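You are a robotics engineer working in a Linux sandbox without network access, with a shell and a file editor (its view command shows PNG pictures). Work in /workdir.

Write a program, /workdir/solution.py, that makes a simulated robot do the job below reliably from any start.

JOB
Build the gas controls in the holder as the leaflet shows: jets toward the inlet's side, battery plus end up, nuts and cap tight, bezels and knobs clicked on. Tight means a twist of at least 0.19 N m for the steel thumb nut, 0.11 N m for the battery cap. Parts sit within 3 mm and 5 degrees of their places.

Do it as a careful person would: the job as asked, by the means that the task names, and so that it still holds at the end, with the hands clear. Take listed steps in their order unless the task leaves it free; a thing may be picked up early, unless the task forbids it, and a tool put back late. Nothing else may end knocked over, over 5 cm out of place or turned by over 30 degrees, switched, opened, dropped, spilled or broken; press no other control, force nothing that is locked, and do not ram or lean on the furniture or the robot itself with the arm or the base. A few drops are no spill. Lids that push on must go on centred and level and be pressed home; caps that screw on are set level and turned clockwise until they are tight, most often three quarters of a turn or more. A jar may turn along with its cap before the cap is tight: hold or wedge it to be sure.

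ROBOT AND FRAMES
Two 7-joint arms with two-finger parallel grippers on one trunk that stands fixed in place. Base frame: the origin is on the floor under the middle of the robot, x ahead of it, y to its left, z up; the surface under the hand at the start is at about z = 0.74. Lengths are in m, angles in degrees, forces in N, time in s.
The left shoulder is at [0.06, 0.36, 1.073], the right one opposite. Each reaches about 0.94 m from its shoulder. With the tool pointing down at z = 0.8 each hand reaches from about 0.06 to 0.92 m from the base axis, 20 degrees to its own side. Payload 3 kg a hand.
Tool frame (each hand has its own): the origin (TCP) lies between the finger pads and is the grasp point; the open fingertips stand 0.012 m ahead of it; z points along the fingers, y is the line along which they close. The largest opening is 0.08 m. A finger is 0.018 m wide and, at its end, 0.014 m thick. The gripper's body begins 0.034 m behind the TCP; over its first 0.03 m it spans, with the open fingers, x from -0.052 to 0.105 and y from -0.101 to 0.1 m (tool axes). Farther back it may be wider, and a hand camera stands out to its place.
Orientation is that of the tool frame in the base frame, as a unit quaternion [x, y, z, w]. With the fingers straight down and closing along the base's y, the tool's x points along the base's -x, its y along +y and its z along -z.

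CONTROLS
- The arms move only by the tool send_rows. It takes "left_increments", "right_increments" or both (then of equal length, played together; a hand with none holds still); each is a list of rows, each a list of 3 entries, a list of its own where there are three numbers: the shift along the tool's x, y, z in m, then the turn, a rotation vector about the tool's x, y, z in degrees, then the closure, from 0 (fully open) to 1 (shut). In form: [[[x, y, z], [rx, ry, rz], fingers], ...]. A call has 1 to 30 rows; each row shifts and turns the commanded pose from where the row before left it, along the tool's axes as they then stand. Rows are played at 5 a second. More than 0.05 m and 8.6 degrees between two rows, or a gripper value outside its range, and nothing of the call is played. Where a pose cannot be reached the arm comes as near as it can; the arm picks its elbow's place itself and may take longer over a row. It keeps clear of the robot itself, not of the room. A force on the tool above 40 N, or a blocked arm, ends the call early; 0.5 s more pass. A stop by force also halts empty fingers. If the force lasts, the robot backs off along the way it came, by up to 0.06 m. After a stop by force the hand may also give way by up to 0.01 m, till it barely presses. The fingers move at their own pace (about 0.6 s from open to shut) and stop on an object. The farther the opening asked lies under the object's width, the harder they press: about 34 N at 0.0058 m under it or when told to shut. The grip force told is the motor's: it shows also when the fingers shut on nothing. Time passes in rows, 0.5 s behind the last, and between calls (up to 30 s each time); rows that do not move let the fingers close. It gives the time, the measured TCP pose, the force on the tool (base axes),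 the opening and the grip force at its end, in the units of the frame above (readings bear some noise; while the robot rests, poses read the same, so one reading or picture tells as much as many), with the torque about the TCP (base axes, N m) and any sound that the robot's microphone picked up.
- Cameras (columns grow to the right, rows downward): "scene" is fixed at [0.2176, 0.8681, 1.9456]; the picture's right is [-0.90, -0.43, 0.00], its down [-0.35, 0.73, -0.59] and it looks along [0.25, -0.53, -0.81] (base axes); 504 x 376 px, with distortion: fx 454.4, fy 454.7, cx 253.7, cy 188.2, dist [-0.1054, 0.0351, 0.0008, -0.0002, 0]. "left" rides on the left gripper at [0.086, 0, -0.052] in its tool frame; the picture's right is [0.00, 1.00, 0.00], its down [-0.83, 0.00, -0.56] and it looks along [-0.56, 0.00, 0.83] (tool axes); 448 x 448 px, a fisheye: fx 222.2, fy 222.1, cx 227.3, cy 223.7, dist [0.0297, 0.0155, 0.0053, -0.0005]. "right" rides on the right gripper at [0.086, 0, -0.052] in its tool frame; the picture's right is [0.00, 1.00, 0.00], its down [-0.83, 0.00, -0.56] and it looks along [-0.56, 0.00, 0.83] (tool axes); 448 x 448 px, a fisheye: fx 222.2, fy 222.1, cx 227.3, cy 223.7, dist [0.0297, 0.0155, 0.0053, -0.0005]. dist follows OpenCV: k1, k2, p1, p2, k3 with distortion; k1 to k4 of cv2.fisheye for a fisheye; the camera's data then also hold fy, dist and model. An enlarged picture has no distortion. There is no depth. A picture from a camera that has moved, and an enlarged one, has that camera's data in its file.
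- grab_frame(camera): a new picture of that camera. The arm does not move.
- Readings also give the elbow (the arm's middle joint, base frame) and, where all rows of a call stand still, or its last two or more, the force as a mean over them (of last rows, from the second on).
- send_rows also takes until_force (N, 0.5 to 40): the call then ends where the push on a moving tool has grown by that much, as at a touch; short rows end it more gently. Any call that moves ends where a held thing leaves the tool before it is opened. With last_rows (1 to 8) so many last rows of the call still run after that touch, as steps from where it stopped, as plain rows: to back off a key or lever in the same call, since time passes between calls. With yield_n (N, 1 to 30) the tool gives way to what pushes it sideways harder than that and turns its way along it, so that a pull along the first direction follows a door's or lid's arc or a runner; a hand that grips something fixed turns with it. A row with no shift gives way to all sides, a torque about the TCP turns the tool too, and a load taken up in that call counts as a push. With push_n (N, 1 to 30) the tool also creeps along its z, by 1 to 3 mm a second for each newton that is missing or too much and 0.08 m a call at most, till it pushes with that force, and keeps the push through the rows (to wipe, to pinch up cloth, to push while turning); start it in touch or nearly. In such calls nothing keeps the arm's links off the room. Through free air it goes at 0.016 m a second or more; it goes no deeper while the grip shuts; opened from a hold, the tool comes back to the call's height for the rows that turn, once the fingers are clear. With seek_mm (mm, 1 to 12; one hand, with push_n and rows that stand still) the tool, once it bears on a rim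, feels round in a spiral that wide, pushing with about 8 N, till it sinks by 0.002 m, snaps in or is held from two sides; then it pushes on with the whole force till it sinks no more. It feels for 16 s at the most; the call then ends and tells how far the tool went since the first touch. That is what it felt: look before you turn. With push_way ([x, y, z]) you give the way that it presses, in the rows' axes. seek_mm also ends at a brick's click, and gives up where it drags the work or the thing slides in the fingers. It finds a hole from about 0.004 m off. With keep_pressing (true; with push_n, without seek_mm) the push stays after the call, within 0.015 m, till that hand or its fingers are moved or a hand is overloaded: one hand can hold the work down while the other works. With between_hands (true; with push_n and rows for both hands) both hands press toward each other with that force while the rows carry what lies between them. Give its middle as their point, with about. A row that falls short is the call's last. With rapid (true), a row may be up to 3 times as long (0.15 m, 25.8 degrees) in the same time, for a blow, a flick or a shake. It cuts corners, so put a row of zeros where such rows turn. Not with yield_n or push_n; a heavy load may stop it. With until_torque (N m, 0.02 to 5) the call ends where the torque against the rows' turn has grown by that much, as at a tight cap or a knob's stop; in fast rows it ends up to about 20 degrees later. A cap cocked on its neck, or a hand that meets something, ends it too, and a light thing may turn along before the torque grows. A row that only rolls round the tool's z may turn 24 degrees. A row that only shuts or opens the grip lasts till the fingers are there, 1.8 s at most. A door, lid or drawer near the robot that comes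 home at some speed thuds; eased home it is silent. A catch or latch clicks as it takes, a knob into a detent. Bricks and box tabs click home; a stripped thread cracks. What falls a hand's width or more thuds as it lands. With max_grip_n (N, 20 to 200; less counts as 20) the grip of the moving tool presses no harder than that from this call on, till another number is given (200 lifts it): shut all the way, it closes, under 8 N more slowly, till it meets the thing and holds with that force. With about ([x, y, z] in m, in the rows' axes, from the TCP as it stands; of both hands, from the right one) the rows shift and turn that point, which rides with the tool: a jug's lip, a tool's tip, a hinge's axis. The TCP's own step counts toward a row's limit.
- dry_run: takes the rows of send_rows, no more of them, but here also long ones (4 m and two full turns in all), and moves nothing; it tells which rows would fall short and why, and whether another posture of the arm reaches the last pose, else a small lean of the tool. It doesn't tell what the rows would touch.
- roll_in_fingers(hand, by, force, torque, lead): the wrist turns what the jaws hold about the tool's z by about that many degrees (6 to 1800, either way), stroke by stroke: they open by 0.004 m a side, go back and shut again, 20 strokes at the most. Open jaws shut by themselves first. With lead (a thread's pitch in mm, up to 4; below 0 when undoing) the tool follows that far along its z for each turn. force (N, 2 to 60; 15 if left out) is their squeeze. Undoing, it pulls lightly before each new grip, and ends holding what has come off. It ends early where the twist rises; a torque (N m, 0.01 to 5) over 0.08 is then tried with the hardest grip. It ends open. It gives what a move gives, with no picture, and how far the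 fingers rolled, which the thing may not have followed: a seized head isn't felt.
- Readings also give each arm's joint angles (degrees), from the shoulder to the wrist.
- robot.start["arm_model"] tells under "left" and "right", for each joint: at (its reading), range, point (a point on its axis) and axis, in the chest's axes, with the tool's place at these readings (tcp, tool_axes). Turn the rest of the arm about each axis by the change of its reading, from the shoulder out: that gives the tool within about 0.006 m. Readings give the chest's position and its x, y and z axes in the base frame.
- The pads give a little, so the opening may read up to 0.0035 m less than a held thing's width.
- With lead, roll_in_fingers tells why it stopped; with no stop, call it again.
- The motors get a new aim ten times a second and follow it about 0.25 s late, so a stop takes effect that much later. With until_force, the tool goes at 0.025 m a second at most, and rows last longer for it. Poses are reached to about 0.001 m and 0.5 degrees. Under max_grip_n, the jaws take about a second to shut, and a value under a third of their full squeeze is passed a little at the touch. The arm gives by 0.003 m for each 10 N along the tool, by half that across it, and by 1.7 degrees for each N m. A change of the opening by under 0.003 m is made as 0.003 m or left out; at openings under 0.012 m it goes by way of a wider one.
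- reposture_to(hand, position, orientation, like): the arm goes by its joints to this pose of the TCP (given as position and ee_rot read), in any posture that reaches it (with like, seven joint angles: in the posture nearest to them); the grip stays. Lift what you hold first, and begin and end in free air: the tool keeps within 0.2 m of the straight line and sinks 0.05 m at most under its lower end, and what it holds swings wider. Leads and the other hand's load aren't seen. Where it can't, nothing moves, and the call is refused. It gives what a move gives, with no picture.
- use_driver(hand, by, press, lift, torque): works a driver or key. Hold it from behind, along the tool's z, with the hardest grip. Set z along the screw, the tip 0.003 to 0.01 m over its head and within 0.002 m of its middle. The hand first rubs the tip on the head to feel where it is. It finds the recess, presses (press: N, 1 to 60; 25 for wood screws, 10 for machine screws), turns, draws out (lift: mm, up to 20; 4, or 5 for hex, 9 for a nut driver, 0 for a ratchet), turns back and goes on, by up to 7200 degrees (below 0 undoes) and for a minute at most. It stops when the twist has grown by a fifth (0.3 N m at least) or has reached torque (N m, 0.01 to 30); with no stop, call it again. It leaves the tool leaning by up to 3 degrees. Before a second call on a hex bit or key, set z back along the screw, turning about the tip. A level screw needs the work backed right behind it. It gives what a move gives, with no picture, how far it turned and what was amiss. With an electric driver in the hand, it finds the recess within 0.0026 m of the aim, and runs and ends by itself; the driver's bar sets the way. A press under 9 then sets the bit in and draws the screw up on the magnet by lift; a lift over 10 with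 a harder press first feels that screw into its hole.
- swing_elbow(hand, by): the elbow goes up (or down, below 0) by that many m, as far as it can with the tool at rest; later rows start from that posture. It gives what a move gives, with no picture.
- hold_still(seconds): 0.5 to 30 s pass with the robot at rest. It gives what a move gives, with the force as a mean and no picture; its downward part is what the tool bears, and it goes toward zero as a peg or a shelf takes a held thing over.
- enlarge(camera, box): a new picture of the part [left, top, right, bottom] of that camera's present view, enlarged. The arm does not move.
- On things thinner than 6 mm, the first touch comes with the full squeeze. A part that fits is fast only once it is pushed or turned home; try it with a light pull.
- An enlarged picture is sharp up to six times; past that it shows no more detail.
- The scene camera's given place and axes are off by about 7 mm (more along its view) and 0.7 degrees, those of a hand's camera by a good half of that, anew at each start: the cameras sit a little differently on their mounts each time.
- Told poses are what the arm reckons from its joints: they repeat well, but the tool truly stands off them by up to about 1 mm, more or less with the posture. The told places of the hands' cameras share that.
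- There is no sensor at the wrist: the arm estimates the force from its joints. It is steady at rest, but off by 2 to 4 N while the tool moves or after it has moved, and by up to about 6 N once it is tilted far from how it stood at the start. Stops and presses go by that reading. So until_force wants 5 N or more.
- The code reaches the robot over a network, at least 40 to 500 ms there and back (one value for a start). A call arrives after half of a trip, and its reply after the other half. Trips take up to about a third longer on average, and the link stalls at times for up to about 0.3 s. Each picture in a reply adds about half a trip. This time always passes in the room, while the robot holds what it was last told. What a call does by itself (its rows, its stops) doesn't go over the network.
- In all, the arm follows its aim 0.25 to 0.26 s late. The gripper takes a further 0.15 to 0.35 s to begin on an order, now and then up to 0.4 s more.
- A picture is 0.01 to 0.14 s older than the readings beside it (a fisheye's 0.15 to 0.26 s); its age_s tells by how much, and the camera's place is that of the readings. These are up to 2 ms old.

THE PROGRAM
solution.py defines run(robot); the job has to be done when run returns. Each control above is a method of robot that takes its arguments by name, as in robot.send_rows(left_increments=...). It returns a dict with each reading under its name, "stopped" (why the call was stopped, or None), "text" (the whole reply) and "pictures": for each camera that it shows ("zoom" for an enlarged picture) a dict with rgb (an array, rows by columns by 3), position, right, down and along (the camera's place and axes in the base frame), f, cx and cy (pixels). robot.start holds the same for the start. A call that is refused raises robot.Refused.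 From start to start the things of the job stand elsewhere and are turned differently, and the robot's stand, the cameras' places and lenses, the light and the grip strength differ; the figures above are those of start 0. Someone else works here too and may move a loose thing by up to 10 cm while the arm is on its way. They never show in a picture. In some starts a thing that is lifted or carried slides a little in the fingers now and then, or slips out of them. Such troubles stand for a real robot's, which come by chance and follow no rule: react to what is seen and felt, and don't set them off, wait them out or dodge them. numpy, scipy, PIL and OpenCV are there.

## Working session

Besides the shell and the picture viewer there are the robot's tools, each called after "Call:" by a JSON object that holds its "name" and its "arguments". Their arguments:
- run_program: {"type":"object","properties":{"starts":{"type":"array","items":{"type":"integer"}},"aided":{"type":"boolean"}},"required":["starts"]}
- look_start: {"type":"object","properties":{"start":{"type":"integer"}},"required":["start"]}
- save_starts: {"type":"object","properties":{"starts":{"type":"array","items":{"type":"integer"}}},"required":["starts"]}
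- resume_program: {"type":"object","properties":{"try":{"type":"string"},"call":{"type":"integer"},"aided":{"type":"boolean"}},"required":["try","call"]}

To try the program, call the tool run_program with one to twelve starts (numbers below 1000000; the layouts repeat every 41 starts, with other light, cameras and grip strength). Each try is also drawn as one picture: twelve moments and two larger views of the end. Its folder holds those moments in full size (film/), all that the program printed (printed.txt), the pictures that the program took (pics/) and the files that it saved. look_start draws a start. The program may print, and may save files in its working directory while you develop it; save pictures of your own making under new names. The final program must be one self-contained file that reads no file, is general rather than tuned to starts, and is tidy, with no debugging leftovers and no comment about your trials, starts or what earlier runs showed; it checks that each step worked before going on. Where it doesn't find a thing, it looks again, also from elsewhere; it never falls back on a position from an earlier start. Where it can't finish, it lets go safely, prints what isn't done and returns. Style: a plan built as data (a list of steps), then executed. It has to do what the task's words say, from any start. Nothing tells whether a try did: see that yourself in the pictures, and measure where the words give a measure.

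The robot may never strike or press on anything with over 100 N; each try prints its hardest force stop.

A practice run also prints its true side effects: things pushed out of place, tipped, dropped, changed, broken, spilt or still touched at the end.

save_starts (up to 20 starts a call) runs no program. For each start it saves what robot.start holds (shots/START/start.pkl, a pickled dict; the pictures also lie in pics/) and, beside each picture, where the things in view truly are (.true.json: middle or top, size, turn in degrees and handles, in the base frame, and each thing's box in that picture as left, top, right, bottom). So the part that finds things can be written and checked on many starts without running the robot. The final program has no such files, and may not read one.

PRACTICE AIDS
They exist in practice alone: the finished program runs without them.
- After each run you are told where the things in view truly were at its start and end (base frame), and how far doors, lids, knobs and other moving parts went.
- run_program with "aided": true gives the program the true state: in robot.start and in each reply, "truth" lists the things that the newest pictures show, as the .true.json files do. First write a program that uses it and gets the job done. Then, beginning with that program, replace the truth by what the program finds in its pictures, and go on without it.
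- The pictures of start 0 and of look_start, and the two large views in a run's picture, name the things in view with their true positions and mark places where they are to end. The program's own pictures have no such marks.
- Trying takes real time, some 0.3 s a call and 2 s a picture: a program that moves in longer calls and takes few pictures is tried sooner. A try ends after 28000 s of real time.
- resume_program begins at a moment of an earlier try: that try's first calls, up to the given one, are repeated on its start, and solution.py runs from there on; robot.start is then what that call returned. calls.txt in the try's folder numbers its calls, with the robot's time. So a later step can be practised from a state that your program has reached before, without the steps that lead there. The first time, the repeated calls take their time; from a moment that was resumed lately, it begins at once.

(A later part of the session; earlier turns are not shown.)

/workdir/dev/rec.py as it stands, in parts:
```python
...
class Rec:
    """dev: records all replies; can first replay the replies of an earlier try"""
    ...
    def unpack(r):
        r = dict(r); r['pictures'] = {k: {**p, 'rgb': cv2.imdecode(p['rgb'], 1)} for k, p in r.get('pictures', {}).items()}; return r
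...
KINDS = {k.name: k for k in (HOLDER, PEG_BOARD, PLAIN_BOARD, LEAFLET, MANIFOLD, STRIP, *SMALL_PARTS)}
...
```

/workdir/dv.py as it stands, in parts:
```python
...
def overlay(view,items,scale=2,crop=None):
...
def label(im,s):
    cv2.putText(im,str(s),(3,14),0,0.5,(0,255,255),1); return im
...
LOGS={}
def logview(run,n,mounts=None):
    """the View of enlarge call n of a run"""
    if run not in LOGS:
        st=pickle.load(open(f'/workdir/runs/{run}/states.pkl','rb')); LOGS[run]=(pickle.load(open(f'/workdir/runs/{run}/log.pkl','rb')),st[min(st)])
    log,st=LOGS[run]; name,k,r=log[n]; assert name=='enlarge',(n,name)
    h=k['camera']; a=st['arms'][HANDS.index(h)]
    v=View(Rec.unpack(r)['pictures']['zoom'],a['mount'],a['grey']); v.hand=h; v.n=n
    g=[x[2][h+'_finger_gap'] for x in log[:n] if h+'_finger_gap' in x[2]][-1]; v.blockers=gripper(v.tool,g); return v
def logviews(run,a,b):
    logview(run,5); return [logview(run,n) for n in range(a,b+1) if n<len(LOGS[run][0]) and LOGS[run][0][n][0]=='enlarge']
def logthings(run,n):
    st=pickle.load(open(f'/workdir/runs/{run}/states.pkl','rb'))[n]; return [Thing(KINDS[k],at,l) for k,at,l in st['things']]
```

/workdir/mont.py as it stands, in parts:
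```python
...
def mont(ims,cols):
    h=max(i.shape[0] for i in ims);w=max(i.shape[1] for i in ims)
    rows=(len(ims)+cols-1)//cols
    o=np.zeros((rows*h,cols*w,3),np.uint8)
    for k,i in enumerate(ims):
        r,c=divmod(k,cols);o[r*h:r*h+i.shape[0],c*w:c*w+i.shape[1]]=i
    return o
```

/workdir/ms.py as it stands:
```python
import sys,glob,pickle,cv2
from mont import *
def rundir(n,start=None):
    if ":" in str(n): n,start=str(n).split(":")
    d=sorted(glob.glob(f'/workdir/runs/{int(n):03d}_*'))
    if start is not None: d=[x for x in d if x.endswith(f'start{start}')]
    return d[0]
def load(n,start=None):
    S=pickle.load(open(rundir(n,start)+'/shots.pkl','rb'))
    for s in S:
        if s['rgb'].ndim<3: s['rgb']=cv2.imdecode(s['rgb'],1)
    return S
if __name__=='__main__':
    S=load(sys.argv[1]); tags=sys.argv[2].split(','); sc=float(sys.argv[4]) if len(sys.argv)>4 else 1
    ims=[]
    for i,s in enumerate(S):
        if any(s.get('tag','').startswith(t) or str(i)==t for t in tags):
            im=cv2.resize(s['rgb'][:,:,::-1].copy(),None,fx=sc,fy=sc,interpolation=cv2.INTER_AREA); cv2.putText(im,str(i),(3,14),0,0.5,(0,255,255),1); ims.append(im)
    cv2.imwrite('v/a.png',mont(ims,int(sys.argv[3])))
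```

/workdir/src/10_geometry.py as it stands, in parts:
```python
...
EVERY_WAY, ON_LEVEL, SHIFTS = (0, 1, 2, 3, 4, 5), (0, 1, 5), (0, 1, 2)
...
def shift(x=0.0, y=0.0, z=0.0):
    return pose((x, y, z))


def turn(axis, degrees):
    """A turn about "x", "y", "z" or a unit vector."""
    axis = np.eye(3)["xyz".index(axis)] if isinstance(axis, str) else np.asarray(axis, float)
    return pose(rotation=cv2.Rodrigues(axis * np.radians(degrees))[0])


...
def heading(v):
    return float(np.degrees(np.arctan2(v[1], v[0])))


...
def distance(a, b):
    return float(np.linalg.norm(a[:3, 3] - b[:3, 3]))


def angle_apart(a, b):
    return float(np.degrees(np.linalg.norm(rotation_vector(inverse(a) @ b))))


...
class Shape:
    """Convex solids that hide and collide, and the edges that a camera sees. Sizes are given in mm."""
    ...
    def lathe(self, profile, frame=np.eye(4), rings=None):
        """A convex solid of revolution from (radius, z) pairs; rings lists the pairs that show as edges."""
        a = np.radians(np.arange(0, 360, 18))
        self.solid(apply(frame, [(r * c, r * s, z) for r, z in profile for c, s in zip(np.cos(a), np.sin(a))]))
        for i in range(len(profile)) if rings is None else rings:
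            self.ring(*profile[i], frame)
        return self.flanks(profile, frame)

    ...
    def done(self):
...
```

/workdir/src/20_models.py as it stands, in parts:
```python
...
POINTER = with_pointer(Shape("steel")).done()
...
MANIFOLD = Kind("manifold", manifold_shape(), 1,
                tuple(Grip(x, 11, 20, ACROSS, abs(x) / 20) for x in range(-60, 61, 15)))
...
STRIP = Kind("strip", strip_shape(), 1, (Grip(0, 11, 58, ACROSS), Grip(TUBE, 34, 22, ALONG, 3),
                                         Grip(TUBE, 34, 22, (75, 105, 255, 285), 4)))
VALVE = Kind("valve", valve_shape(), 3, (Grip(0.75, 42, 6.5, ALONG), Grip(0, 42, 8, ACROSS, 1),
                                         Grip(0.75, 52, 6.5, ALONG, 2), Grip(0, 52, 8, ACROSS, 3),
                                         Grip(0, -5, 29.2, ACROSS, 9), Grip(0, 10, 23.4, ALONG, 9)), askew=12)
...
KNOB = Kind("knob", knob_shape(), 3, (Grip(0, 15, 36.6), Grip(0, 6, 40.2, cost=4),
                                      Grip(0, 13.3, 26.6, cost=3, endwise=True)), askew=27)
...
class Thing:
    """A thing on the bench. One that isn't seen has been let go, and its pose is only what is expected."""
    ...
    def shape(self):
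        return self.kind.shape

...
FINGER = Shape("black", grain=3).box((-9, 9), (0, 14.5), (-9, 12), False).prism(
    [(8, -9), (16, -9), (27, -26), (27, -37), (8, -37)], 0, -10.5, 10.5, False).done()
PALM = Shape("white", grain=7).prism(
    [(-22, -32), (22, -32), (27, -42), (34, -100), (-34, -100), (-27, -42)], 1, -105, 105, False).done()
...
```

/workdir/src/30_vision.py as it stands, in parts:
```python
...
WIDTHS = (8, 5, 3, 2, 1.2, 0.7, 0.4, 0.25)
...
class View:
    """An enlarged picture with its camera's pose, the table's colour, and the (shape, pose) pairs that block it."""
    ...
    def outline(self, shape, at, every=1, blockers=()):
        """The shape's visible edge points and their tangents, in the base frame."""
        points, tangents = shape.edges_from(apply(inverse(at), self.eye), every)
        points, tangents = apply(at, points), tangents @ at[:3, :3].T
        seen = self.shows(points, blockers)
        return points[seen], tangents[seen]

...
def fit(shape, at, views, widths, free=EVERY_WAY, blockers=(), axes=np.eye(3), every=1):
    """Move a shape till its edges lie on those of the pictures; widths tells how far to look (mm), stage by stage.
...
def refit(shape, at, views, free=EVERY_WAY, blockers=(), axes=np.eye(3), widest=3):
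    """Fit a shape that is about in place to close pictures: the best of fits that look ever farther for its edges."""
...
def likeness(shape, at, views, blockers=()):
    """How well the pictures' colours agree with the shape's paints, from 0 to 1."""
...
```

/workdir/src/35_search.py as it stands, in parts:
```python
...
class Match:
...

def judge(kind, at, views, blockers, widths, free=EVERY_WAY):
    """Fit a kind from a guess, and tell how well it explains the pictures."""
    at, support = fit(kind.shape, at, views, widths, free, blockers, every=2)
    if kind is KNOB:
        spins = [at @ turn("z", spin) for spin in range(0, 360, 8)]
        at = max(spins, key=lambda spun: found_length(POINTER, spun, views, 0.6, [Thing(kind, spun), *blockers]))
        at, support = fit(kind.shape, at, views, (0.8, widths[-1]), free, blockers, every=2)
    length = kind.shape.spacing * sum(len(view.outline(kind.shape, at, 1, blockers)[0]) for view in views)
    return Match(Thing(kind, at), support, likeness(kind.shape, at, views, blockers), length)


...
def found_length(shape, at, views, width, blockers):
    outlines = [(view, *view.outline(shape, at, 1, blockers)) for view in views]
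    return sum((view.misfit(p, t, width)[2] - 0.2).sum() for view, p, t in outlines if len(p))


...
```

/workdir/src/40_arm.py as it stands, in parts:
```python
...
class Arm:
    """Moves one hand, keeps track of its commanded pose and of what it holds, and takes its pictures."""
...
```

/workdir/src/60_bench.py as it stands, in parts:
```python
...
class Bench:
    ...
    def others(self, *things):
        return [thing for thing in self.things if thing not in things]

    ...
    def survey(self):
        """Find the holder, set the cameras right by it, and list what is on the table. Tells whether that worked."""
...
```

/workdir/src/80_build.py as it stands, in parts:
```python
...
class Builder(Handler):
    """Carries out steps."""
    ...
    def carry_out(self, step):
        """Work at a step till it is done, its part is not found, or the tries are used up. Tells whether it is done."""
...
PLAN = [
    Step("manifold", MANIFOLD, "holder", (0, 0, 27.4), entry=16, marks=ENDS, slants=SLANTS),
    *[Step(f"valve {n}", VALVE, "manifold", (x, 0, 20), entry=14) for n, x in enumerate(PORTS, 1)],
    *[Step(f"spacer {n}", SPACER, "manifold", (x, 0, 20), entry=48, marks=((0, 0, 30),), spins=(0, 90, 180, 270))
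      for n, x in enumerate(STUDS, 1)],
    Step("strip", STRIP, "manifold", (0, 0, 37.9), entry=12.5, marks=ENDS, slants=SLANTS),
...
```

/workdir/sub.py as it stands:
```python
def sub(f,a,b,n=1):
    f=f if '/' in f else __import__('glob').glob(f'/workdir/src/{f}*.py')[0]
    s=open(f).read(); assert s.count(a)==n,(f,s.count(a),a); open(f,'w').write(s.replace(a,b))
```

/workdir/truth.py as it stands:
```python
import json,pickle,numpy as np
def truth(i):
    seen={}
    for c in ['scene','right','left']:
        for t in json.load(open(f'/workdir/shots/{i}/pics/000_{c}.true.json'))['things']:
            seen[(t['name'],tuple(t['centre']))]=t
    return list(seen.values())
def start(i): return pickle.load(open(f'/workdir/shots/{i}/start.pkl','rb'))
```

```bash
cd /workdir && cat > dev/vflip.py <<'E'
from dv import *
import dv
run='036_start89'
vs=logviews(run,140,148); print([v.n for v in vs])
st=pickle.load(open(f'/workdir/runs/{run}/states.pkl','rb')); print(sorted(st)[:10])
n0=sorted(st)[0]
things=logthings(run,n0)
for t in things: print(t.kind.name, t.middle, round(t.tilt), round(heading(t.at[:3,0])))
bad=min(things,key=lambda t:np.linalg.norm(t.middle-(0.59,0.63,0.75)))
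print(bad.at)
ims=[]
for v in vs:
    ims.append(label(overlay(v,[(bad.shape,bad.at)],1),v.n))
cv2.imwrite('v/a.png',mont(ims,4))
E
./py dev/vflip.py; cat mont.py
```

```text
[141, 142, 143, 144, 146, 147, 148]
[148, 170, 192, 231, 260, 271, 291, 322, 345, 369]
holder [0.54   0.1374 0.7607] 0 -90
strip [0.7247 0.1362 0.7618] 0 -90
leaflet [0.9367 0.1619 0.872 ] 0 -95
manifold [0.6287 0.1714 0.7735] 0 -86
board with pegs [0.6042 0.4702 0.7535] 0 -90
plain board [ 0.6036 -0.1845  0.7465] 0 -88
spacer [0.5722 0.654  0.7577] 0 3
nut [0.4892 0.426  0.7475] 0 -163
valve [0.7278 0.6029 0.7785] 0 -97
valve [0.7433 0.3507 0.7702] 41 -132
nut [0.4906 0.3615 0.7471] 0 -108
spacer [0.5306 0.2062 0.7696] 0 4
bezel [0.522  0.0961 0.759 ] 0 1
bezel [ 0.4436 -0.1347  0.7476] 0 59
bezel [ 0.5598 -0.0713  0.7618] 0 117
knob [ 0.702  -0.0884  0.7677] 0 124
battery [ 0.7947 -0.131   0.766 ] 0 0
knob [ 0.6265 -0.2075  0.7669] 0 164
knob [ 0.5379 -0.2533  0.7673] 0 39
cap [ 0.5148 -0.3518  0.7531] 0 0
valve [0.5964 0.6251 0.7504] 90 -175
[[-0.0003  0.77    0.6381  0.5717]
 [-0.     -0.6381  0.77    0.6141]
 [ 1.      0.0002  0.0002  0.7504]
 [ 0.      0.      0.      1.    ]]
import pickle,sys,cv2,numpy as np
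def mont(ims,cols):
    h=max(i.shape[0] for i in ims);w=max(i.shape[1] for i in ims)
    rows=(len(ims)+cols-1)//cols
    o=np.zeros((rows*h,cols*w,3),np.uint8)
    for k,i in enumerate(ims):
        r,c=divmod(k,cols);o[r*h:r*h+i.shape[0],c*w:c*w+i.shape[1]]=i
    return o
```

View /workdir/v/a.png

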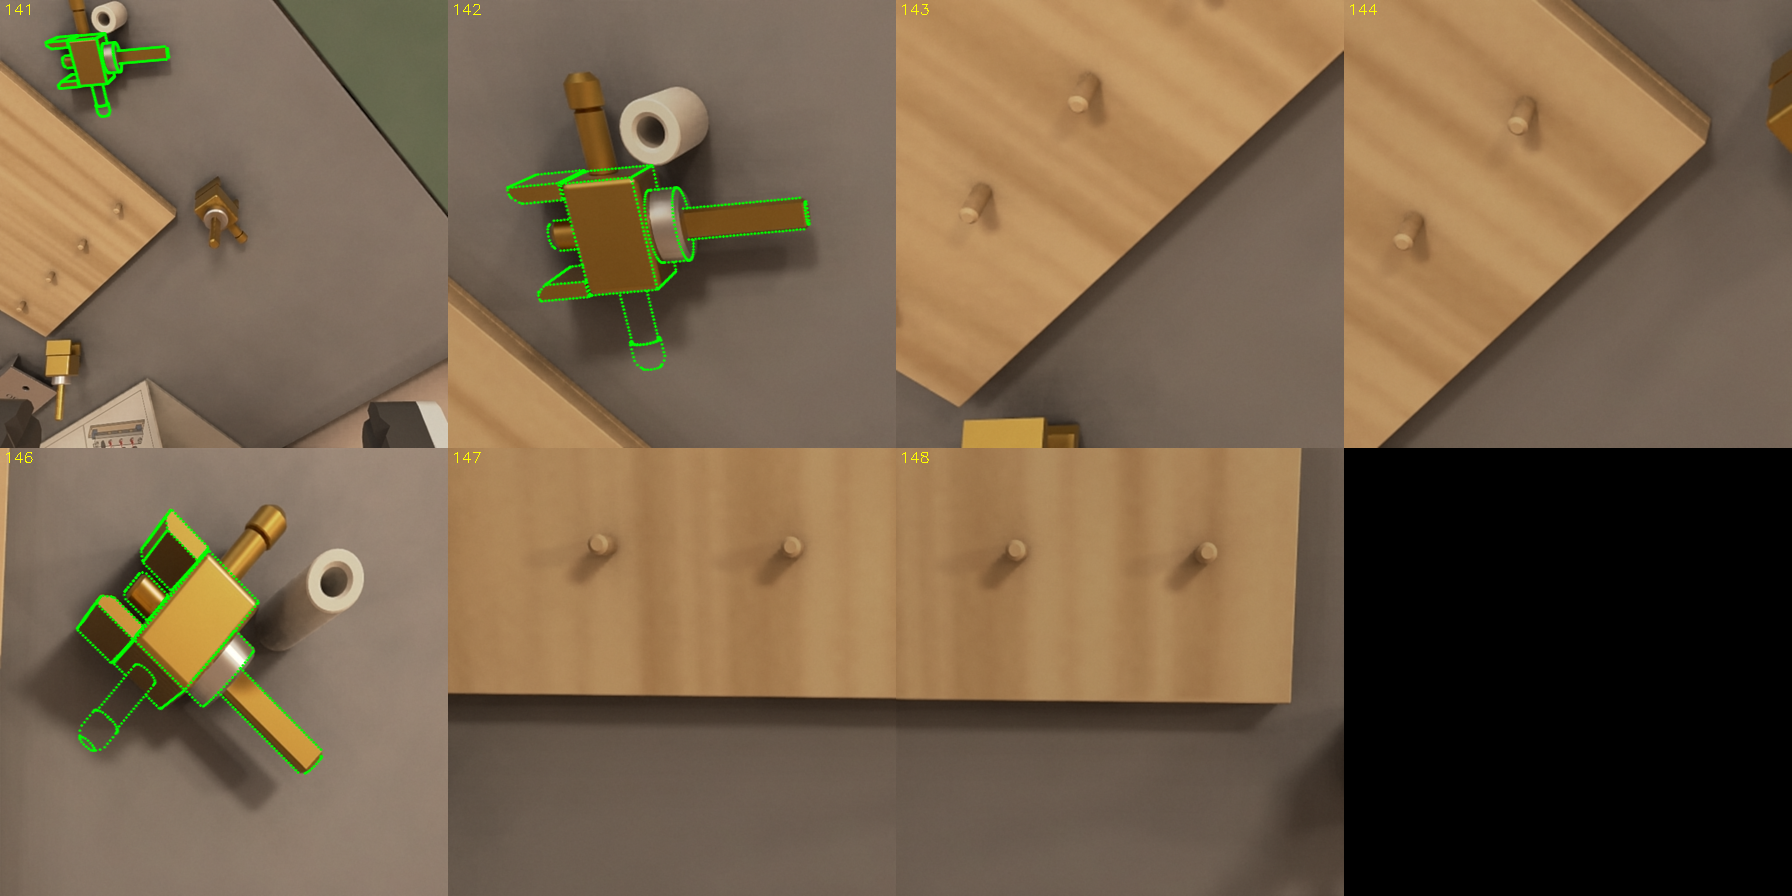

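```bash
cd /workdir && cat dev/same.py; cat dev/rec.py; nproc; ls runs | grep -E '^03[456]' | tr '\n' ' '
```

```text
import sys,pickle,time
G={}; exec(open('/workdir/solution.py').read(),G); exec(open('/workdir/dev/rec.py').read(),G)
import numpy as np
log=pickle.load(open(f'/workdir/runs/{sys.argv[1]}/log.pkl','rb'))
def flat(x):
    if isinstance(x,dict): return [y for k in sorted(x) for y in flat(x[k])]
    if isinstance(x,(list,tuple)): return [y for k in x for y in flat(k)]
    return [] if isinstance(x,str) else [float(x)]
class R:
    Refused=RuntimeError; start=G['Rec'].unpack(log[0][2]); n=0; worst=0
    def __getattr__(s,name):
        def call(**k):
            R.n+=1; nm,kk,r=log[R.n]; a,b=flat(k),flat(kk)
            if nm!=name or len(a)!=len(b): print('DIFFERS',R.n,nm,name); sys.exit()
            d=np.abs(np.subtract(a,b)).max(); 
            if d>1e-4 and d>R.worst: print(R.n,name,d)
            R.worst=max(R.worst,d); return G['Rec'].unpack(r)
        return call
t=time.time(); G['run'](R()); print(R.n,len(log)-1,R.worst,time.time()-t)


import pickle, os, glob, time, traceback, sys
np.set_printoptions(suppress=True, linewidth=200, precision=4)
class Rec:
    """dev: records all replies; can first replay the replies of an earlier try"""
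    def __init__(s, robot, replay=None, upto=0):
        s._r = robot; s.log = []; s.Refused = robot.Refused if robot else RuntimeError; s.old = []; s.upto = 0; s.t0 = time.time()
        s.start = robot.start if robot else None; s.states = {}
        if replay:
            s.old = pickle.load(open(replay, 'rb')); s.upto = upto or len(s.old) - 1; s.start = s.unpack(s.old[0][2])
        s.log.append(('start', {}, s.pack(s.start)))
    @staticmethod
    def pack(r):
        r = dict(r); r['pictures'] = {k: {**p, 'rgb': cv2.imencode('.png', p['rgb'])[1]} for k, p in r.get('pictures', {}).items()}; return r
    @staticmethod
    def unpack(r):
        r = dict(r); r['pictures'] = {k: {**p, 'rgb': cv2.imdecode(p['rgb'], 1)} for k, p in r.get('pictures', {}).items()}; return r
    @property
    def n(s): return len(s.log) - 1
    def __getattr__(s, name):
        def call(**k):
            i = len(s.log)
            if i <= s.upto:
                assert s.old[i][0] == name, f'replay differs at {i}: {s.old[i][0]} vs {name}'
                s.log.append(s.old[i]); return s.unpack(s.old[i][2])
            if s._r is None: raise SystemExit('end of replay')
            r = getattr(s._r, name)(**k); s.log.append((name, k, s.pack(r)))
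            return r
        return call
    def mark(s, bench):
        s.states[s.n] = dict(things=[(t.kind.name, t.at.copy(), t.loose) for t in bench.things],
            built={k: bench.things.index(t) for k, t in getattr(bench, 'built', {}).items() if t in bench.things},
            arms=[dict(mount=a.mount, grey=a.grey, aim=a.aim, opening=a.opening, bias=a.bias.copy(), reply={k: v for k, v in a.reply.items() if k != 'pictures'}) for a in bench.arms])
    def save(s, **more):
        if s._r is not None:
            pickle.dump(s.log, open('log.pkl', 'wb')); pickle.dump(s.states, open('states.pkl', 'wb'))
            for k, v in more.items(): pickle.dump(v, open(k + '.pkl', 'wb'))
KINDS = {k.name: k for k in (HOLDER, PEG_BOARD, PLAIN_BOARD, LEAFLET, MANIFOLD, STRIP, *SMALL_PARTS)}
def restore(robot, run, n, cls=None, offline=False):
    """dev: a bench as it was after call n of a run"""
    d = f'/workdir/runs/{run}/'
    rec = Rec(robot, d + 'log.pkl', n); rec.log = rec.old[:n + 1]
    if offline: rec.upto = len(rec.old) - 1
    states = pickle.load(open(d + 'states.pkl', 'rb')); st = states[n]; rec.states = {k: v for k, v in states.items() if k <= n}
    bench = (cls or Bench)(rec)
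    bench.things = [Thing(KINDS[k], at, loose) for k, at, loose in st['things']]; bench.holder = bench.things[0]
    bench.built = {k: bench.things[i] for k, i in st['built'].items()}
    for a, v in zip(bench.arms, st['arms']): a.__dict__.update(v)
    return rec, bench
2
034_start14 034_start21 034_start22 034_start25 034_start7 034_start8 035_start42 035_start45 035_start46 035_start47 035_start51 035_start53 035_start60 035_start61 035_start64 035_start65 035_start68 035_start70 036_start82 036_start84 036_start85 036_start89 036_start90 036_start91 036_start93 036_start95 036_start96 036_start97 036_start98 036_start99 
```

```bash
cd /workdir && cat > dev/collect.py <<'E'
"""replay a run offline and keep all judged poses of measure/identify/load for later tests"""
from dv import *
import dv,time
run=sys.argv[1]
rec=Rec(None,f'/workdir/runs/{run}/log.pkl')
OUT=[]
_look=Arm.look
def look(self,*a,**k):
    v=_look(self,*a,**k); v.n=rec.n; return v
Arm.look=look
def pk(things): return [(t.kind.name,t.at.copy()) for t in things]
def pv(views): return [(v.n,v.camera.copy(),np.array(v.grey),[at for _,at in v.blockers]) for v in views]
def trace(tag,*a):
    if tag=='measure':
        thing,match,views=a
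        OUT.append(('measure',rec.n,thing.kind.name,thing.at.copy(),match.thing.at.copy(),pv(views),pk(B.others(thing))))
    if tag=='fit' and a[0].name.startswith(sys.argv[2]): raise SystemExit
dv.trace=trace
_id=dv.identify
def identify(spot,views,things,kinds,size=1):
    t=_id(spot,views,things,kinds,size)
    OUT.append(('identify',rec.n,t and t.kind.name,spot,t and t.at.copy(),pv(views),pk(things))); return t
dv.identify=identify
t=time.time()
B=Builder(rec)
try:
    B.survey()
    for step in PLAN: B.carry_out(step)
except (SystemExit,AssertionError) as e: print('end',e)
pickle.dump(OUT,open(f'/workdir/dev/col_{run}.pkl','wb')); print(run,len(OUT),rec.n,round(time.time()-t))
E
(for s in 89 82 84 85 90 91; do ./py dev/collect.py 036_start$s spacer; done > /tmp/c1.txt 2>&1 &) ; for s in 93 95 96 97 ; do timeout 130 ./py dev/collect.py 036_start$s spacer; done; cat /tmp/c1.txt
```

```text
end 
036_start95 33 297 125
end 
036_start96 30 267 113
end 
036_start97 28 250 81
valve 2: the valve was not gripped
end 
036_start89 41 400 167
valve 2: it slipped out of the left hand
end 
036_start82 28 256 110
end 
036_start84 27 261 89
```

```bash
cd /workdir && cat >> dv.py <<'E'
def colviews(run,pv):
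    logview(run,5); out=[]
    for n,cam,grey,bl in pv:
        v=View(Rec.unpack(LOGS[run][0][n][2])['pictures']['zoom'],grey=grey); v.camera=cam; v.n=n
        v.blockers=list(zip((PALM,FINGER,FINGER),bl)); out.append(v)
    return out
def colthings(pk): return [Thing(KINDS[k],at) for k,at in pk]
E
cat > dev/vflip.py <<'E'
from dv import *
jet = shift(0, 0, 9) @ turn("x", -90)
JET=Shape("brass").lathe([(3.85, 14.6), (3.85, 30.7)], jet).lathe([(4.5, 30.7), (4.5, 36.5), (2.8, 38.5)], jet, rings=(0, 2)).done()
for f in sorted(glob.glob('dev/col_036*.pkl')):
    run=f[8:-4]
    for tag,n,kind,a,at,pv,pk in pickle.load(open(f,'rb')):
        if kind!='valve': continue
        views,others=colviews(run,pv),colthings(pk)
        s=f'{run} {tag:8} {n} tilt {Thing(VALVE,at).tilt:3.0f} '
        for spin in (0,180):
            p=at@turn('z',spin)
            bl=[Thing(VALVE,p),*others]
            fl=found_length(JET,p,views,0.8,bl); lk=likeness(JET,p,views,bl)
            p,_=fit(VALVE.shape,p,views,(1.2,0.7),blockers=others,every=2)
            m=judge(VALVE,p,views,others,(0.35,))
            s+=f'| jet {fl:5.1f} {lk:.2f} sup {m.support:.2f} like {m.likeness:.2f} sc {m.score:.3f} '
        print(s)
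E
./py dev/vflip.py
```

```text
Traceback (most recent call last):
  File "/workdir/dev/vflip.py", line 8, in <module>
    views,others=colviews(run,pv),colthings(pk)
                 ~~~~~~~~^^^^^^^^
  File "/workdir/dv.py", line 37, in colviews
    logview(run,5); out=[]
    ~~~~~~~^^^^^^^
  File "/workdir/dv.py", line 28, in logview
    log,st=LOGS[run]; name,k,r=log[n]; assert name=='enlarge',(n,name)
                                              ^^^^^^^^^^^^^^^
AssertionError: (5, 'send_rows')
```

```bash
cd /workdir && sed -i "s/    logview(run,5); out=\[\]/    LOGS.setdefault(run,None); LOGS[run]=LOGS[run] or (pickle.load(open(f'\/workdir\/runs\/{run}\/log.pkl','rb')),None); out=[]/" dv.py && ./py dev/vflip.py
```

```text
036_start82 identify 68 tilt   0 | jet  45.4 1.00 sup 0.54 like 0.96 sc 1.876 | jet -27.3 0.74 sup 0.41 like 0.95 sc 1.168 
036_start82 identify 77 tilt   0 | jet  76.4 0.95 sup 0.57 like 0.96 sc 2.120 | jet -28.2 0.04 sup 0.46 like 0.89 sc 1.380 
036_start82 identify 85 tilt   0 | jet  91.5 1.00 sup 0.54 like 0.98 sc 2.045 | jet -33.7 0.08 sup 0.43 like 0.87 sc 1.156 
036_start82 measure  163 tilt   0 | jet  48.3 1.00 sup 0.60 like 0.96 sc 1.985 | jet -18.0 0.31 sup 0.45 like 0.83 sc 1.097 
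036_start82 measure  182 tilt   0 | jet  61.0 1.00 sup 0.69 like 0.95 sc 2.474 | jet  27.6 0.30 sup 0.49 like 0.85 sc 1.311 
036_start82 measure  190 tilt   0 | jet  61.0 1.00 sup 0.58 like 0.93 sc 2.014 | jet -25.9 0.28 sup 0.43 like 0.86 sc 1.148 
036_start82 identify 202 tilt   0 | jet  84.8 0.92 sup 0.57 like 0.96 sc 2.159 | jet -27.7 0.00 sup 0.46 like 0.88 sc 1.335 
036_start82 measure  210 tilt   0 | jet  66.7 1.00 sup 0.59 like 0.93 sc 2.068 | jet -26.7 0.28 sup 0.43 like 0.86 sc 1.142 
036_start82 measure  229 tilt   0 | jet  68.8 1.00 sup 0.68 like 0.96 sc 2.410 | jet  26.6 0.30 sup 0.49 like 0.84 sc 1.305 
036_start82 measure  237 tilt   0 | jet  62.5 1.00 sup 0.63 like 0.96 sc 2.133 | jet -14.6 0.31 sup 0.43 like 0.86 sc 1.035 
036_start82 measure  256 tilt   0 | jet  60.7 1.00 sup 0.69 like 0.95 sc 2.444 | jet  32.9 0.30 sup 0.48 like 0.85 sc 1.282 
036_start84 identify 62 tilt   0 | jet  92.5 0.89 sup 0.61 like 0.97 sc 2.438 | jet -30.8 0.00 sup 0.50 like 0.86 sc 1.521 
036_start84 identify 70 tilt   0 | jet  93.7 0.91 sup 0.59 like 0.95 sc 2.240 | jet -22.2 0.38 sup 0.47 like 0.90 sc 1.407 
036_start84 identify 81 tilt   0 | jet 101.8 0.94 sup 0.61 like 0.95 sc 2.326 | jet -31.3 0.05 sup 0.48 like 0.85 sc 1.451 
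036_start84 measure  188 tilt   0 | jet  70.0 1.00 sup 0.66 like 0.94 sc 2.258 | jet   2.8 0.31 sup 0.47 like 0.84 sc 1.205 
036_start84 measure  207 tilt   0 | jet  54.9 1.00 sup 0.67 like 0.97 sc 2.359 | jet  -3.8 0.32 sup 0.50 like 0.87 sc 1.376 
036_start84 measure  215 tilt   0 | jet  52.8 0.80 sup 0.64 like 0.93 sc 2.150 | jet  -5.2 0.30 sup 0.49 like 0.84 sc 1.285 
036_start84 measure  234 tilt   0 | jet  61.5 1.00 sup 0.72 like 0.97 sc 2.633 | jet  -7.2 0.32 sup 0.50 like 0.85 sc 1.365 
036_start84 measure  242 tilt   0 | jet  72.7 1.00 sup 0.69 like 0.94 sc 2.456 | jet -13.4 0.33 sup 0.45 like 0.86 sc 1.160 
036_start84 measure  261 tilt   0 | jet  60.9 1.00 sup 0.69 like 0.94 sc 2.447 | jet  -3.7 0.33 sup 0.50 like 0.85 sc 1.341 
036_start89 identify 74 tilt   0 | jet  85.9 0.88 sup 0.60 like 0.98 sc 2.185 | jet -26.8 0.34 sup 0.44 like 0.86 sc 1.160 
036_start89 identify 80 tilt  41 | jet  55.0 1.00 sup 0.59 like 0.98 sc 2.191 | jet -31.2 0.68 sup 0.49 like 0.96 sc 1.669 
036_start89 identify 146 tilt  90 | jet -19.6 0.07 sup 0.49 like 0.92 sc 1.616 | jet 110.1 0.97 sup 0.58 like 0.99 sc 2.388 
036_start89 measure  241 tilt   0 | jet  66.5 0.96 sup 0.65 like 0.97 sc 2.339 | jet -10.6 0.29 sup 0.48 like 0.86 sc 1.338 
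036_start89 measure  260 tilt   0 | jet  48.5 1.00 sup 0.64 like 0.98 sc 2.328 | jet  29.7 0.33 sup 0.53 like 0.84 sc 1.527 
036_start89 measure  264 tilt  41 | jet  36.2 0.86 sup 0.65 like 0.99 sc 2.516 | jet -23.0 0.71 sup 0.51 like 0.93 sc 1.679 
036_start89 measure  275 tilt  41 | jet  28.0 1.00 sup 0.66 like 0.97 sc 2.571 | jet -24.4 0.82 sup 0.50 like 0.95 sc 1.638 
036_start89 measure  291 tilt   0 | jet  17.7 0.86 sup 0.59 like 0.97 sc 2.151 | jet -22.3 0.96 sup 0.46 like 0.97 sc 1.467 
036_start89 measure  303 tilt   0 | jet  95.1 0.87 sup 0.61 like 0.91 sc 2.051 | jet -11.2 0.05 sup 0.43 like 0.83 sc 1.025 
036_start89 measure  322 tilt   0 | jet  89.8 0.97 sup 0.60 like 0.83 sc 1.804 | jet   1.1 0.18 sup 0.45 like 0.76 sc 0.988 
036_start89 measure  328 tilt  90 | jet  -7.4 0.00 sup 0.47 like 0.91 sc 1.409 | jet 125.5 0.92 sup 0.54 like 0.99 sc 2.033 
036_start89 measure  345 tilt  92 | jet -27.7 0.00 sup 0.44 like 0.89 sc 1.250 | jet  97.1 0.92 sup 0.50 like 0.96 sc 1.710 
036_start89 measure  351 tilt  90 | jet -21.1 0.00 sup 0.41 like 0.78 sc 0.955 | jet  93.6 0.71 sup 0.53 like 0.86 sc 1.678 
036_start89 measure  369 tilt   1 | jet -20.7 0.00 sup 0.47 like 0.84 sc 1.307 | jet 101.8 0.74 sup 0.55 like 0.91 sc 1.883 
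036_start89 measure  381 tilt   0 | jet -13.4 0.00 sup 0.52 like 0.75 sc 1.279 | jet 104.2 0.61 sup 0.61 like 0.87 sc 1.938 
036_start89 measure  400 tilt   0 | jet  -4.8 0.00 sup 0.45 like 0.80 sc 1.090 | jet 115.0 0.86 sup 0.59 like 0.93 sc 2.025 
036_start95 identify 69 tilt   0 | jet  70.4 1.00 sup 0.58 like 0.92 sc 1.952 | jet -18.9 0.42 sup 0.41 like 0.86 sc 1.026 
036_start95 identify 70 tilt   0 | jet 104.7 0.97 sup 0.62 like 0.97 sc 2.363 | jet -25.8 0.03 sup 0.49 like 0.83 sc 1.386 
036_start95 identify 82 tilt  90 | jet  88.5 1.00 sup 0.54 like 0.99 sc 2.078 | jet -26.6 0.20 sup 0.44 like 0.93 sc 1.362 
036_start95 measure  198 tilt   0 | jet  67.5 1.00 sup 0.67 like 0.94 sc 2.281 | jet   8.2 0.37 sup 0.46 like 0.85 sc 1.148 
036_start95 measure  217 tilt   0 | jet  58.2 1.00 sup 0.68 like 0.96 sc 2.433 | jet   3.1 0.31 sup 0.48 like 0.85 sc 1.267 
036_start95 measure  225 tilt   0 | jet  63.3 0.95 sup 0.66 like 0.93 sc 2.251 | jet  -0.1 0.32 sup 0.44 like 0.83 sc 1.070 
036_start95 measure  244 tilt   0 | jet  59.9 1.00 sup 0.69 like 0.97 sc 2.484 | jet   7.4 0.31 sup 0.47 like 0.85 sc 1.238 
036_start95 measure  251 tilt  90 | jet  97.6 0.97 sup 0.59 like 0.98 sc 2.253 | jet -21.7 0.00 sup 0.47 like 0.86 sc 1.337 
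036_start95 measure  267 tilt   0 | jet 112.3 1.00 sup 0.56 like 0.98 sc 1.866 | jet -19.3 0.00 sup 0.47 like 0.52 sc 0.761 
036_start95 measure  278 tilt   0 | jet  73.5 1.00 sup 0.67 like 0.97 sc 2.359 | jet  -6.2 0.31 sup 0.43 like 0.86 sc 1.048 
036_start95 measure  297 tilt   0 | jet  51.2 1.00 sup 0.66 like 0.94 sc 2.263 | jet   4.3 0.32 sup 0.46 like 0.87 sc 1.215 
036_start96 identify 64 tilt   0 | jet  29.8 1.00 sup 0.65 like 0.97 sc 2.485 | jet -13.0 0.79 sup 0.46 like 0.96 sc 1.504 
036_start96 identify 65 tilt   0 | jet 110.8 0.91 sup 0.65 like 0.97 sc 2.641 | jet -14.5 0.00 sup 0.55 like 0.89 sc 1.821 
036_start96 identify 79 tilt   0 | jet 104.6 0.84 sup 0.59 like 0.94 sc 2.145 | jet -17.8 0.11 sup 0.47 like 0.89 sc 1.469 
036_start96 measure  191 tilt   0 | jet  63.4 0.90 sup 0.68 like 0.94 sc 2.337 | jet   4.7 0.32 sup 0.47 like 0.85 sc 1.219 
036_start96 measure  210 tilt   0 | jet  64.7 1.00 sup 0.71 like 0.95 sc 2.546 | jet   4.0 0.31 sup 0.48 like 0.85 sc 1.251 
036_start96 measure  218 tilt   0 | jet  72.9 0.95 sup 0.70 like 0.94 sc 2.468 | jet  -4.0 0.31 sup 0.48 like 0.84 sc 1.225 
036_start96 measure  237 tilt   0 | jet  70.5 0.95 sup 0.70 like 0.96 sc 2.519 | jet   5.0 0.31 sup 0.48 like 0.85 sc 1.252 
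036_start96 measure  248 tilt   0 | jet 112.1 0.94 sup 0.68 like 0.95 sc 2.428 | jet -17.9 0.00 sup 0.50 like 0.81 sc 1.319 
036_start96 measure  267 tilt   0 | jet 115.2 1.00 sup 0.68 like 0.97 sc 2.542 | jet   0.6 0.00 sup 0.52 like 0.78 sc 1.400 
036_start97 identify 62 tilt   0 | jet  85.7 1.00 sup 0.61 like 0.98 sc 2.369 | jet -30.1 0.62 sup 0.47 like 0.94 sc 1.474 
036_start97 identify 80 tilt   0 | jet 116.3 0.77 sup 0.64 like 0.92 sc 2.293 | jet -20.2 0.00 sup 0.46 like 0.80 sc 1.206 
036_start97 identify 81 tilt   0 | jet 104.2 0.94 sup 0.65 like 0.96 sc 2.617 | jet -10.7 0.34 sup 0.51 like 0.91 sc 1.670 
036_start97 measure  177 tilt   0 | jet  72.0 1.00 sup 0.69 like 0.97 sc 2.495 | jet  -9.3 0.31 sup 0.47 like 0.86 sc 1.218 
036_start97 measure  196 tilt   0 | jet  56.4 1.00 sup 0.71 like 0.97 sc 2.613 | jet   9.9 0.29 sup 0.49 like 0.86 sc 1.314 
036_start97 measure  204 tilt   0 | jet  70.9 0.96 sup 0.66 like 0.96 sc 2.334 | jet -10.2 0.30 sup 0.46 like 0.85 sc 1.174 
036_start97 measure  223 tilt   0 | jet  69.1 1.00 sup 0.70 like 0.97 sc 2.575 | jet   6.6 0.29 sup 0.48 like 0.86 sc 1.262 
036_start97 measure  231 tilt   0 | jet  76.4 1.00 sup 0.67 like 0.92 sc 2.297 | jet  -9.2 0.31 sup 0.49 like 0.86 sc 1.350 
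036_start97 measure  250 tilt   0 | jet  64.1 1.00 sup 0.70 like 0.97 sc 2.557 | jet  13.1 0.31 sup 0.51 like 0.87 sc 1.422 
```

```bash
cd /workdir && mkdir -p dev/src_036 && cp src/*.py dev/src_036/ && cat /tmp/c1.txt && cat > dev/flip2.py <<'E'
from dv import *
for f in sorted(glob.glob('dev/col_036*.pkl')):
    run=f[8:-4]
    for tag,n,kind,a,at,pv,pk in pickle.load(open(f,'rb')):
        if kind not in('manifold','strip'): continue
        views,others=colviews(run,pv),colthings(pk); K=KINDS[kind]
        s=f'{run} {tag:8} {kind} {n} '
        for spin in (0,180):
            m=judge(K,at@turn('z',spin),views,others,(1.2,0.7,0.25))
            s+=f'| sup {m.support:.2f} like {m.likeness:.2f} sc {m.score:.3f} '
        print(s)
E
./py dev/flip2.py
```

```text
valve 2: the valve was not gripped
end 
036_start89 41 400 167
valve 2: it slipped out of the left hand
end 
036_start82 28 256 110
end 
036_start84 27 261 89
end 
036_start85 32 305 129
036_start82 measure  manifold 133 | sup 0.66 like 1.00 sc 2.745 | sup 0.50 like 0.59 sc 1.110 
036_start82 measure  manifold 155 | sup 0.74 like 1.00 sc 3.218 | sup 0.60 like 0.61 sc 1.526 
036_start84 measure  manifold 154 | sup 0.61 like 0.98 sc 2.483 | sup 0.54 like 0.99 sc 2.028 
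036_start84 measure  manifold 178 | sup 0.72 like 0.98 sc 3.160 | sup 0.67 like 0.95 sc 2.707 
036_start85 measure  manifold 193 | sup 0.62 like 0.95 sc 2.514 | sup 0.58 like 1.00 sc 2.285 
036_start85 measure  manifold 219 | sup 0.65 like 0.98 sc 2.777 | sup 0.63 like 1.00 sc 2.570 
036_start89 measure  manifold 207 | sup 0.60 like 0.81 sc 2.034 | sup 0.56 like 0.75 sc 1.651 
036_start89 measure  manifold 231 | sup 0.67 like 0.94 sc 2.759 | sup 0.65 like 0.93 sc 2.502 
036_start95 measure  manifold 163 | sup 0.59 like 0.94 sc 2.286 | sup 0.54 like 0.92 sc 1.878 
036_start95 measure  manifold 187 | sup 0.69 like 0.99 sc 3.032 | sup 0.66 like 0.99 sc 2.736 
036_start96 measure  manifold 161 | sup 0.63 like 1.00 sc 2.595 | sup 0.48 like 0.63 sc 1.113 
036_start96 measure  manifold 183 | sup 0.75 like 1.00 sc 3.319 | sup 0.61 like 0.67 sc 1.711 
036_start97 measure  manifold 143 | sup 0.65 like 1.00 sc 2.725 | sup 0.56 like 0.68 sc 1.450 
036_start97 measure  manifold 168 | sup 0.82 like 1.00 sc 3.537 | sup 0.66 like 0.64 sc 1.816 
```

```bash
cd /workdir && cat > /tmp/e.py <<'E'
from sub import sub
sub('35','''def judge(kind, at, views, blockers, widths, free=EVERY_WAY):
    """Fit a kind from a guess, and tell how well it explains the pictures."""
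    at, support = fit(kind.shape, at, views, widths, free, blockers, every=2)
    if kind is KNOB:
        spins = [at @ turn("z", spin) for spin in range(0, 360, 8)]
        at = max(spins, key=lambda spun: found_length(POINTER, spun, views, 0.6, [Thing(kind, spun), *blockers]))
        at, support = fit(kind.shape, at, views, (0.8, widths[-1]), free, blockers, every=2)
    length = kind.shape.spacing * sum(len(view.outline(kind.shape, at, 1, blockers)[0]) for view in views)
    return Match(Thing(kind, at), support, likeness(kind.shape, at, views, blockers), length)
''','''def judge(kind, guess, views, blockers, widths, free=EVERY_WAY):
    """Fit a kind from a guess, also spun where it would look much alike, and tell how well it explains the pictures."""
    def fitted(start, stages):
        at, support = fit(kind.shape, start, views, stages, free, blockers, every=2)
        length = kind.shape.spacing * sum(len(view.outline(kind.shape, at, 1, blockers)[0]) for view in views)
        return Match(Thing(kind, at), support, likeness(kind.shape, at, views, blockers), length)

    match = fitted(guess, widths)
    if kind is KNOB:
        spins = [match.thing.at @ turn("z", spin) for spin in range(0, 360, 8)]
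        best = max(spins, key=lambda spun: found_length(POINTER, spun, views, 0.6, [Thing(kind, spun), *blockers]))
        return fitted(best, (0.8, widths[-1]))
    if kind in (VALVE, MANIFOLD, STRIP):
        reverse = fitted(match.thing.at @ turn("z", 180), (widths[-1] + 0.9, widths[-1] + 0.4, widths[-1]))
        return reverse if reverse.good and reverse.score > 1.1 * match.score else match
    return match
''')
E
./py /tmp/e.py && cat > dev/flip3.py <<'E'
from dv import *
import time
for f in sorted(glob.glob('dev/col_036*.pkl')):
    run=f[8:-4]; t=time.time(); k=0
    for tag,n,kind,a,at,pv,pk in pickle.load(open(f,'rb')):
        if kind not in('manifold','strip','valve'): continue
        views,others=colviews(run,pv),colthings(pk); K=KINDS[kind]; k+=1
        if tag=='measure': new=judge(K,refit(K.shape,a,views,blockers=others,widest=5)[0],views,others,WIDTHS[-1:]).thing
        else: new=identify(a,views,others,[K])
        if new is None or angle_apart(new.at,at)>3 or distance(new.at,at)>0.002: print(run,tag,kind,n,new and (round(angle_apart(new.at,at)),distance(new.at,at)))
    print(run,k,round(time.time()-t))
E
./py dev/flip3.py
```

```text
036_start82 13 13
036_start84 11 9
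036_start85 13 11
036_start89 identify valve 146 (180, 3.58134041233913e-05)
036_start89 measure valve 328 (180, 0.00034401184536807407)
036_start89 measure valve 345 (180, 7.202792744516969e-05)
036_start89 measure valve 351 (180, 0.00015946200306725115)
036_start89 measure valve 369 (180, 0.0003365952163774469)
036_start89 measure valve 381 (180, 0.00017258573812670573)
036_start89 measure valve 400 (180, 0.00014970842042100148)
036_start89 18 15
036_start95 13 11
036_start96 11 10
036_start97 11 10
```

```bash
cd /workdir && ./py dev/warn.py 036 2>&1 | cut -c1-200 | head -60; grep -n -i "force" runs/036_start82/calls.txt | head
```

```text
# 036_start82
   [fit valve 2] 196 TROUBLE ['advance', 'fit_in', 'take', 'move']
   [fit valve 2] valve 2: it slipped out of the left hand
   [fit strip left] == 332 fit strip left cost 8.9 from [0.85 0.124 0.761] tilt 0 hold [114. -0. 44.] slant -20 yaw -17 lean 20 -> [ 0.64 -0.027 0.85 ] yaw -15 lean 20
   [fit strip left] 344 TROUBLE ['advance', 'fit_in', 'take', 'grip']
   [fit strip left] strip: the strip has to be taken another way
   [fit strip left] 344 pull strip [ 0.8272 -0.0329 0.7814] 19.999999999999993 [-0.045 0. 0. ]
   [fit strip left] 357 pulled at [-42.51 0.37 -8.64] F [3.1 3.2 7.6] T [-0.13 0.07 -0.01] gap 0.0 []
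   [fit cap right] 536 seek True at [-0.54 -1.5 3.79] F [3.2 3.1 2.2] T [-0.26 0.3 -0.11] gap 0.03 ['the right tool went sinc', 'stop 5 (right hand): it ']
   [fit bezel 2] 594 seek True at [0.83 1.73 0.66] F [1.5 3.9 2.4] T [-0.62 0.22 -0.03] gap 0.046 ['the right tool went sinc', 'stop 5 (right hand): it ']
   [fit bezel 2] 603 p28 at [ 0.13 0.16 -2.29] F [1.4 4.4 2.8] T [-0.49 0.17 0.02] gap 0.0148 ['heard: snap', 'stop 18 (right hand): fo']
   [fit bezel 3] 621 TROUBLE ['advance', 'fit_in', 'take', 'move']
   [fit bezel 3] bezel 3: it slipped out of the left hand
   [fit knob 1] 672 measure knob [ 0.6935 -0.1961 0.7674] tilt 0.3 sup 0.37 like 0.75 [-0.48 0.24 0.51] mm [ 0.2 0.15 -0.12] deg
   [fit knob 1] 679 TROUBLE ['advance', 'fit_in', 'take', 'grip']
   [fit knob 1] knob 1: the knob is not where it was
   [fit knob 1] 709 p28 at [ 1.88 1.54 -3.91] F [0.1 2. 3.4] T [-0.4 0.23 -0.09] gap 0.0152 ['heard: snap', 'stops so far: 1, the har', 'stop 18 (right hand): th']
   relocations 1
# 036_start84
   [fit spacer 2] 308 TROUBLE ['advance', 'fit_in', '<genexpr>', 'insert', 'travel', 'move']
   [fit spacer 2] spacer 2: it slipped out of the left hand
   [relocate spacer left] == 316 relocate spacer left cost 12.0 from [0.618 0.145 0.747] tilt 89 hold [-10. -0.3 18. ] slant 90.0 yaw -171 lean 15 -> [ 0.36 -0.163 0.758] yaw -171 lean 15
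   [relocate spacer right] == 338 relocate spacer right cost 15.3 from [ 0.361 -0.164 0.747] tilt 90 hold [-10. -0.3 25. ] slant -40.0 yaw 99 lean 50 -> [ 0.36 -0.172 0.767] yaw 90 lean 33
   [fit bezel 1] 580 p28 at [ 0.23 -0.07 1.16] F [-1.7 -0.4 0. ] T [ 0.02 -0.21 0.21] gap 0.0149 ['heard: snap', 'stop 17 (right hand): fo']
   [fit bezel 2] 603 seek True at [-0.58 1.78 1.4 ] F [-2.4 -0.6 0. ] T [-0.04 -0.05 0.19] gap 0.0469 ['the right tool went sinc', 'stop 5 (right hand): it ']
   [fit bezel 3] 636 seek True at [-0.45 -0.98 1.9 ] F [-2.4 2.8 -0.2] T [ 0.03 -0.34 0.15] gap 0.0472 ['the right tool went sinc', 'stop 5 (right hand): it ']
   [fit knob 2] 694 TROUBLE ['advance', 'fit_in', '<genexpr>', 'insert', 'travel', 'move']
   [fit knob 2] knob 2: it slipped out of the left hand
   relocations 3
# 036_start85
   [fit manifold right] 212 seek False at [ 0.69 0.39 -1.03] F [ 0.2 -3.1 3.8] T [-0.01 0.1 0.49] gap 0.02 ['the right tool went sinc']
   [fit nut 2] 441 aim [-1.87 0.82 2.76] mm [0. 0. 0.] deg sup 0.44
   [relocate cap right] == 496 relocate cap right cost 8.5 from [ 0.607 -0.173 0.752] tilt 180 hold [-0. -0. 6.5] slant 155.0 yaw 167 lean 25 -> [0.358 0.07 0.758] yaw 90 lean 49
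   [relocate cap left] == 516 relocate cap left cost 8.6 from [0.362 0.07 0.755] tilt 90 hold [-5.4 -0.9 12. ] slant -40.0 yaw -90 lean 50 -> [ 0.358 -0.175 0.759] yaw -90 lean 16
   [fit bezel 1] 604 p28 at [ 1.05 -0.39 1.51] F [-0.3 0.2 0.8] T [-0.32 0.13 -0.1 ] gap 0.0146 ['heard: snap', 'stop 16 (right hand): fo']
   relocations 6
# 036_start89
   [relocate valve left] 271 TROUBLE ['advance', '<genexpr>', 'relocate', 'take', 'grip']
   [relocate valve left] valve 2: the valve was not gripped
   [relocate valve left] 328 measure valve [0.5961 0.6256 0.7518] tilt 89.8 sup 0.41 like 0.90 [ 1.34 -0.57 0.17] mm [-0.03 0.15 -0.03] deg
   [relocate valve left] 345 measure valve [ 0.3632 -0.2565 0.7503] tilt 92.0 sup 0.37 like 0.89 [-1.03 1.43 0.39] mm [-0.4 -1.97 -0.53] deg
   [relocate valve right] == 345 relocate valve right cost 12.8 from [ 0.363 -0.256 0.75 ] tilt 92 hold [10. -0. 41.7] slant -40.0 yaw -70 lean 52 -> [0.325 0.223 0.796] yaw 120 lean 40
   [relocate valve right] 351 measure valve [ 0.3651 -0.2541 0.7516] tilt 90.5 sup 0.35 like 0.78 [ 0.75 -2.49 -1.62] mm [0.09 1.48 0.2 ] deg
   [relocate valve right] 361 load gap 7.4 sup 0.43 d [1.97 0.54 0.92] [ 0. -0.17 -0.04]
   [relocate valve right] 369 measure valve [0.3296 0.238 0.7785] tilt 1.4 sup 0.43 like 0.84 [-0.86 -0.33 0.27] mm [0.06 1.41 0.63] deg
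   [fit valve 3] 389 load gap 7.6 sup 0.42 d [-2.99 0.34 1.22] [ 0. 3.31 -0.87]
   [fit valve 3] 400 measure valve [0.5524 0.082 0.8114] tilt 0.2 sup 0.41 like 0.80 [-0. 0.12 -0.02] mm [ 0.13 0.09 -0.57] deg
   [fit spacer 2] 454 seek True at [-0.01 0.45 -0.12] F [ 1.9 -1.8 -1.3] T [ 0.2 0.23 -0.06] gap 0.014 ['the right tool went sinc', 'stop 5 (right hand): it ']
   [relocate nut left] == 551 relocate nut left cost 8.2 from [0.491 0.361 0.747] tilt 0 hold [-0. -0. 17.5] slant 20.0 yaw 87 lean 20 -> [0.33 0.268 0.758] yaw -30 lean 20
   [fit bezel 1] 688 p28 at [0.37 0.45 0.46] F [ 1.3 -3.2 1. ] T [ 0.21 0.22 -0.04] gap 0.0145 ['heard: snap', 'stop 17 (right hand): fo']
   [fit bezel 2] 719 p28 at [0.81 0.03 0.82] F [ 2. -1.6 0.9] T [ 0.18 0.22 -0.01] gap 0.0147 ['heard: snap', 'stop 16 (right hand): fo']
   [fit bezel 3] 750 p28 at [0.09 0.41 0.63] F [ 0.8 -1.9 0.3] T [0.03 0.12 0.04] gap 0.0145 ['heard: snap', 'stop 15 (right hand): fo']
   [fit knob 3] 816 aim [ 0.64 -0.76 -1.71] mm [0. 0. 0.] deg sup 0.44
   [fit knob 3] 820 measure knob [ 0.5361 -0.255 0.7666] tilt 0.7 sup 0.34 like 0.75 [-2.5 -0.33 -0.68] mm [-0.68 -0. 0.43] deg
   [fit knob 3] 831 TROUBLE ['advance', 'fit_in', 'take', 'grip']
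   [fit knob 3] knob 3: the knob is not where it was
   [fit knob 3] 836 aim [ 0.74 -0.45 -0.78] mm [0. 0. 0.] deg sup 0.39
   [fit knob 3] 854 seek False at [ 2.37 -1.16 12.86] F [-2. 2.8 7.8] T [-0.03 -0.01 0.17] gap 0.0375 ['the left tool went since']
   [fit knob 3] 864 seek False at [-0.36 -2.33 12.74] F [1.9 0.9 7.5] T [0.18 0.21 0.19] gap 0.0373 ['the left tool went since']
   [fit knob 3] 866 TROUBLE ['advance', 'fit_in']
```

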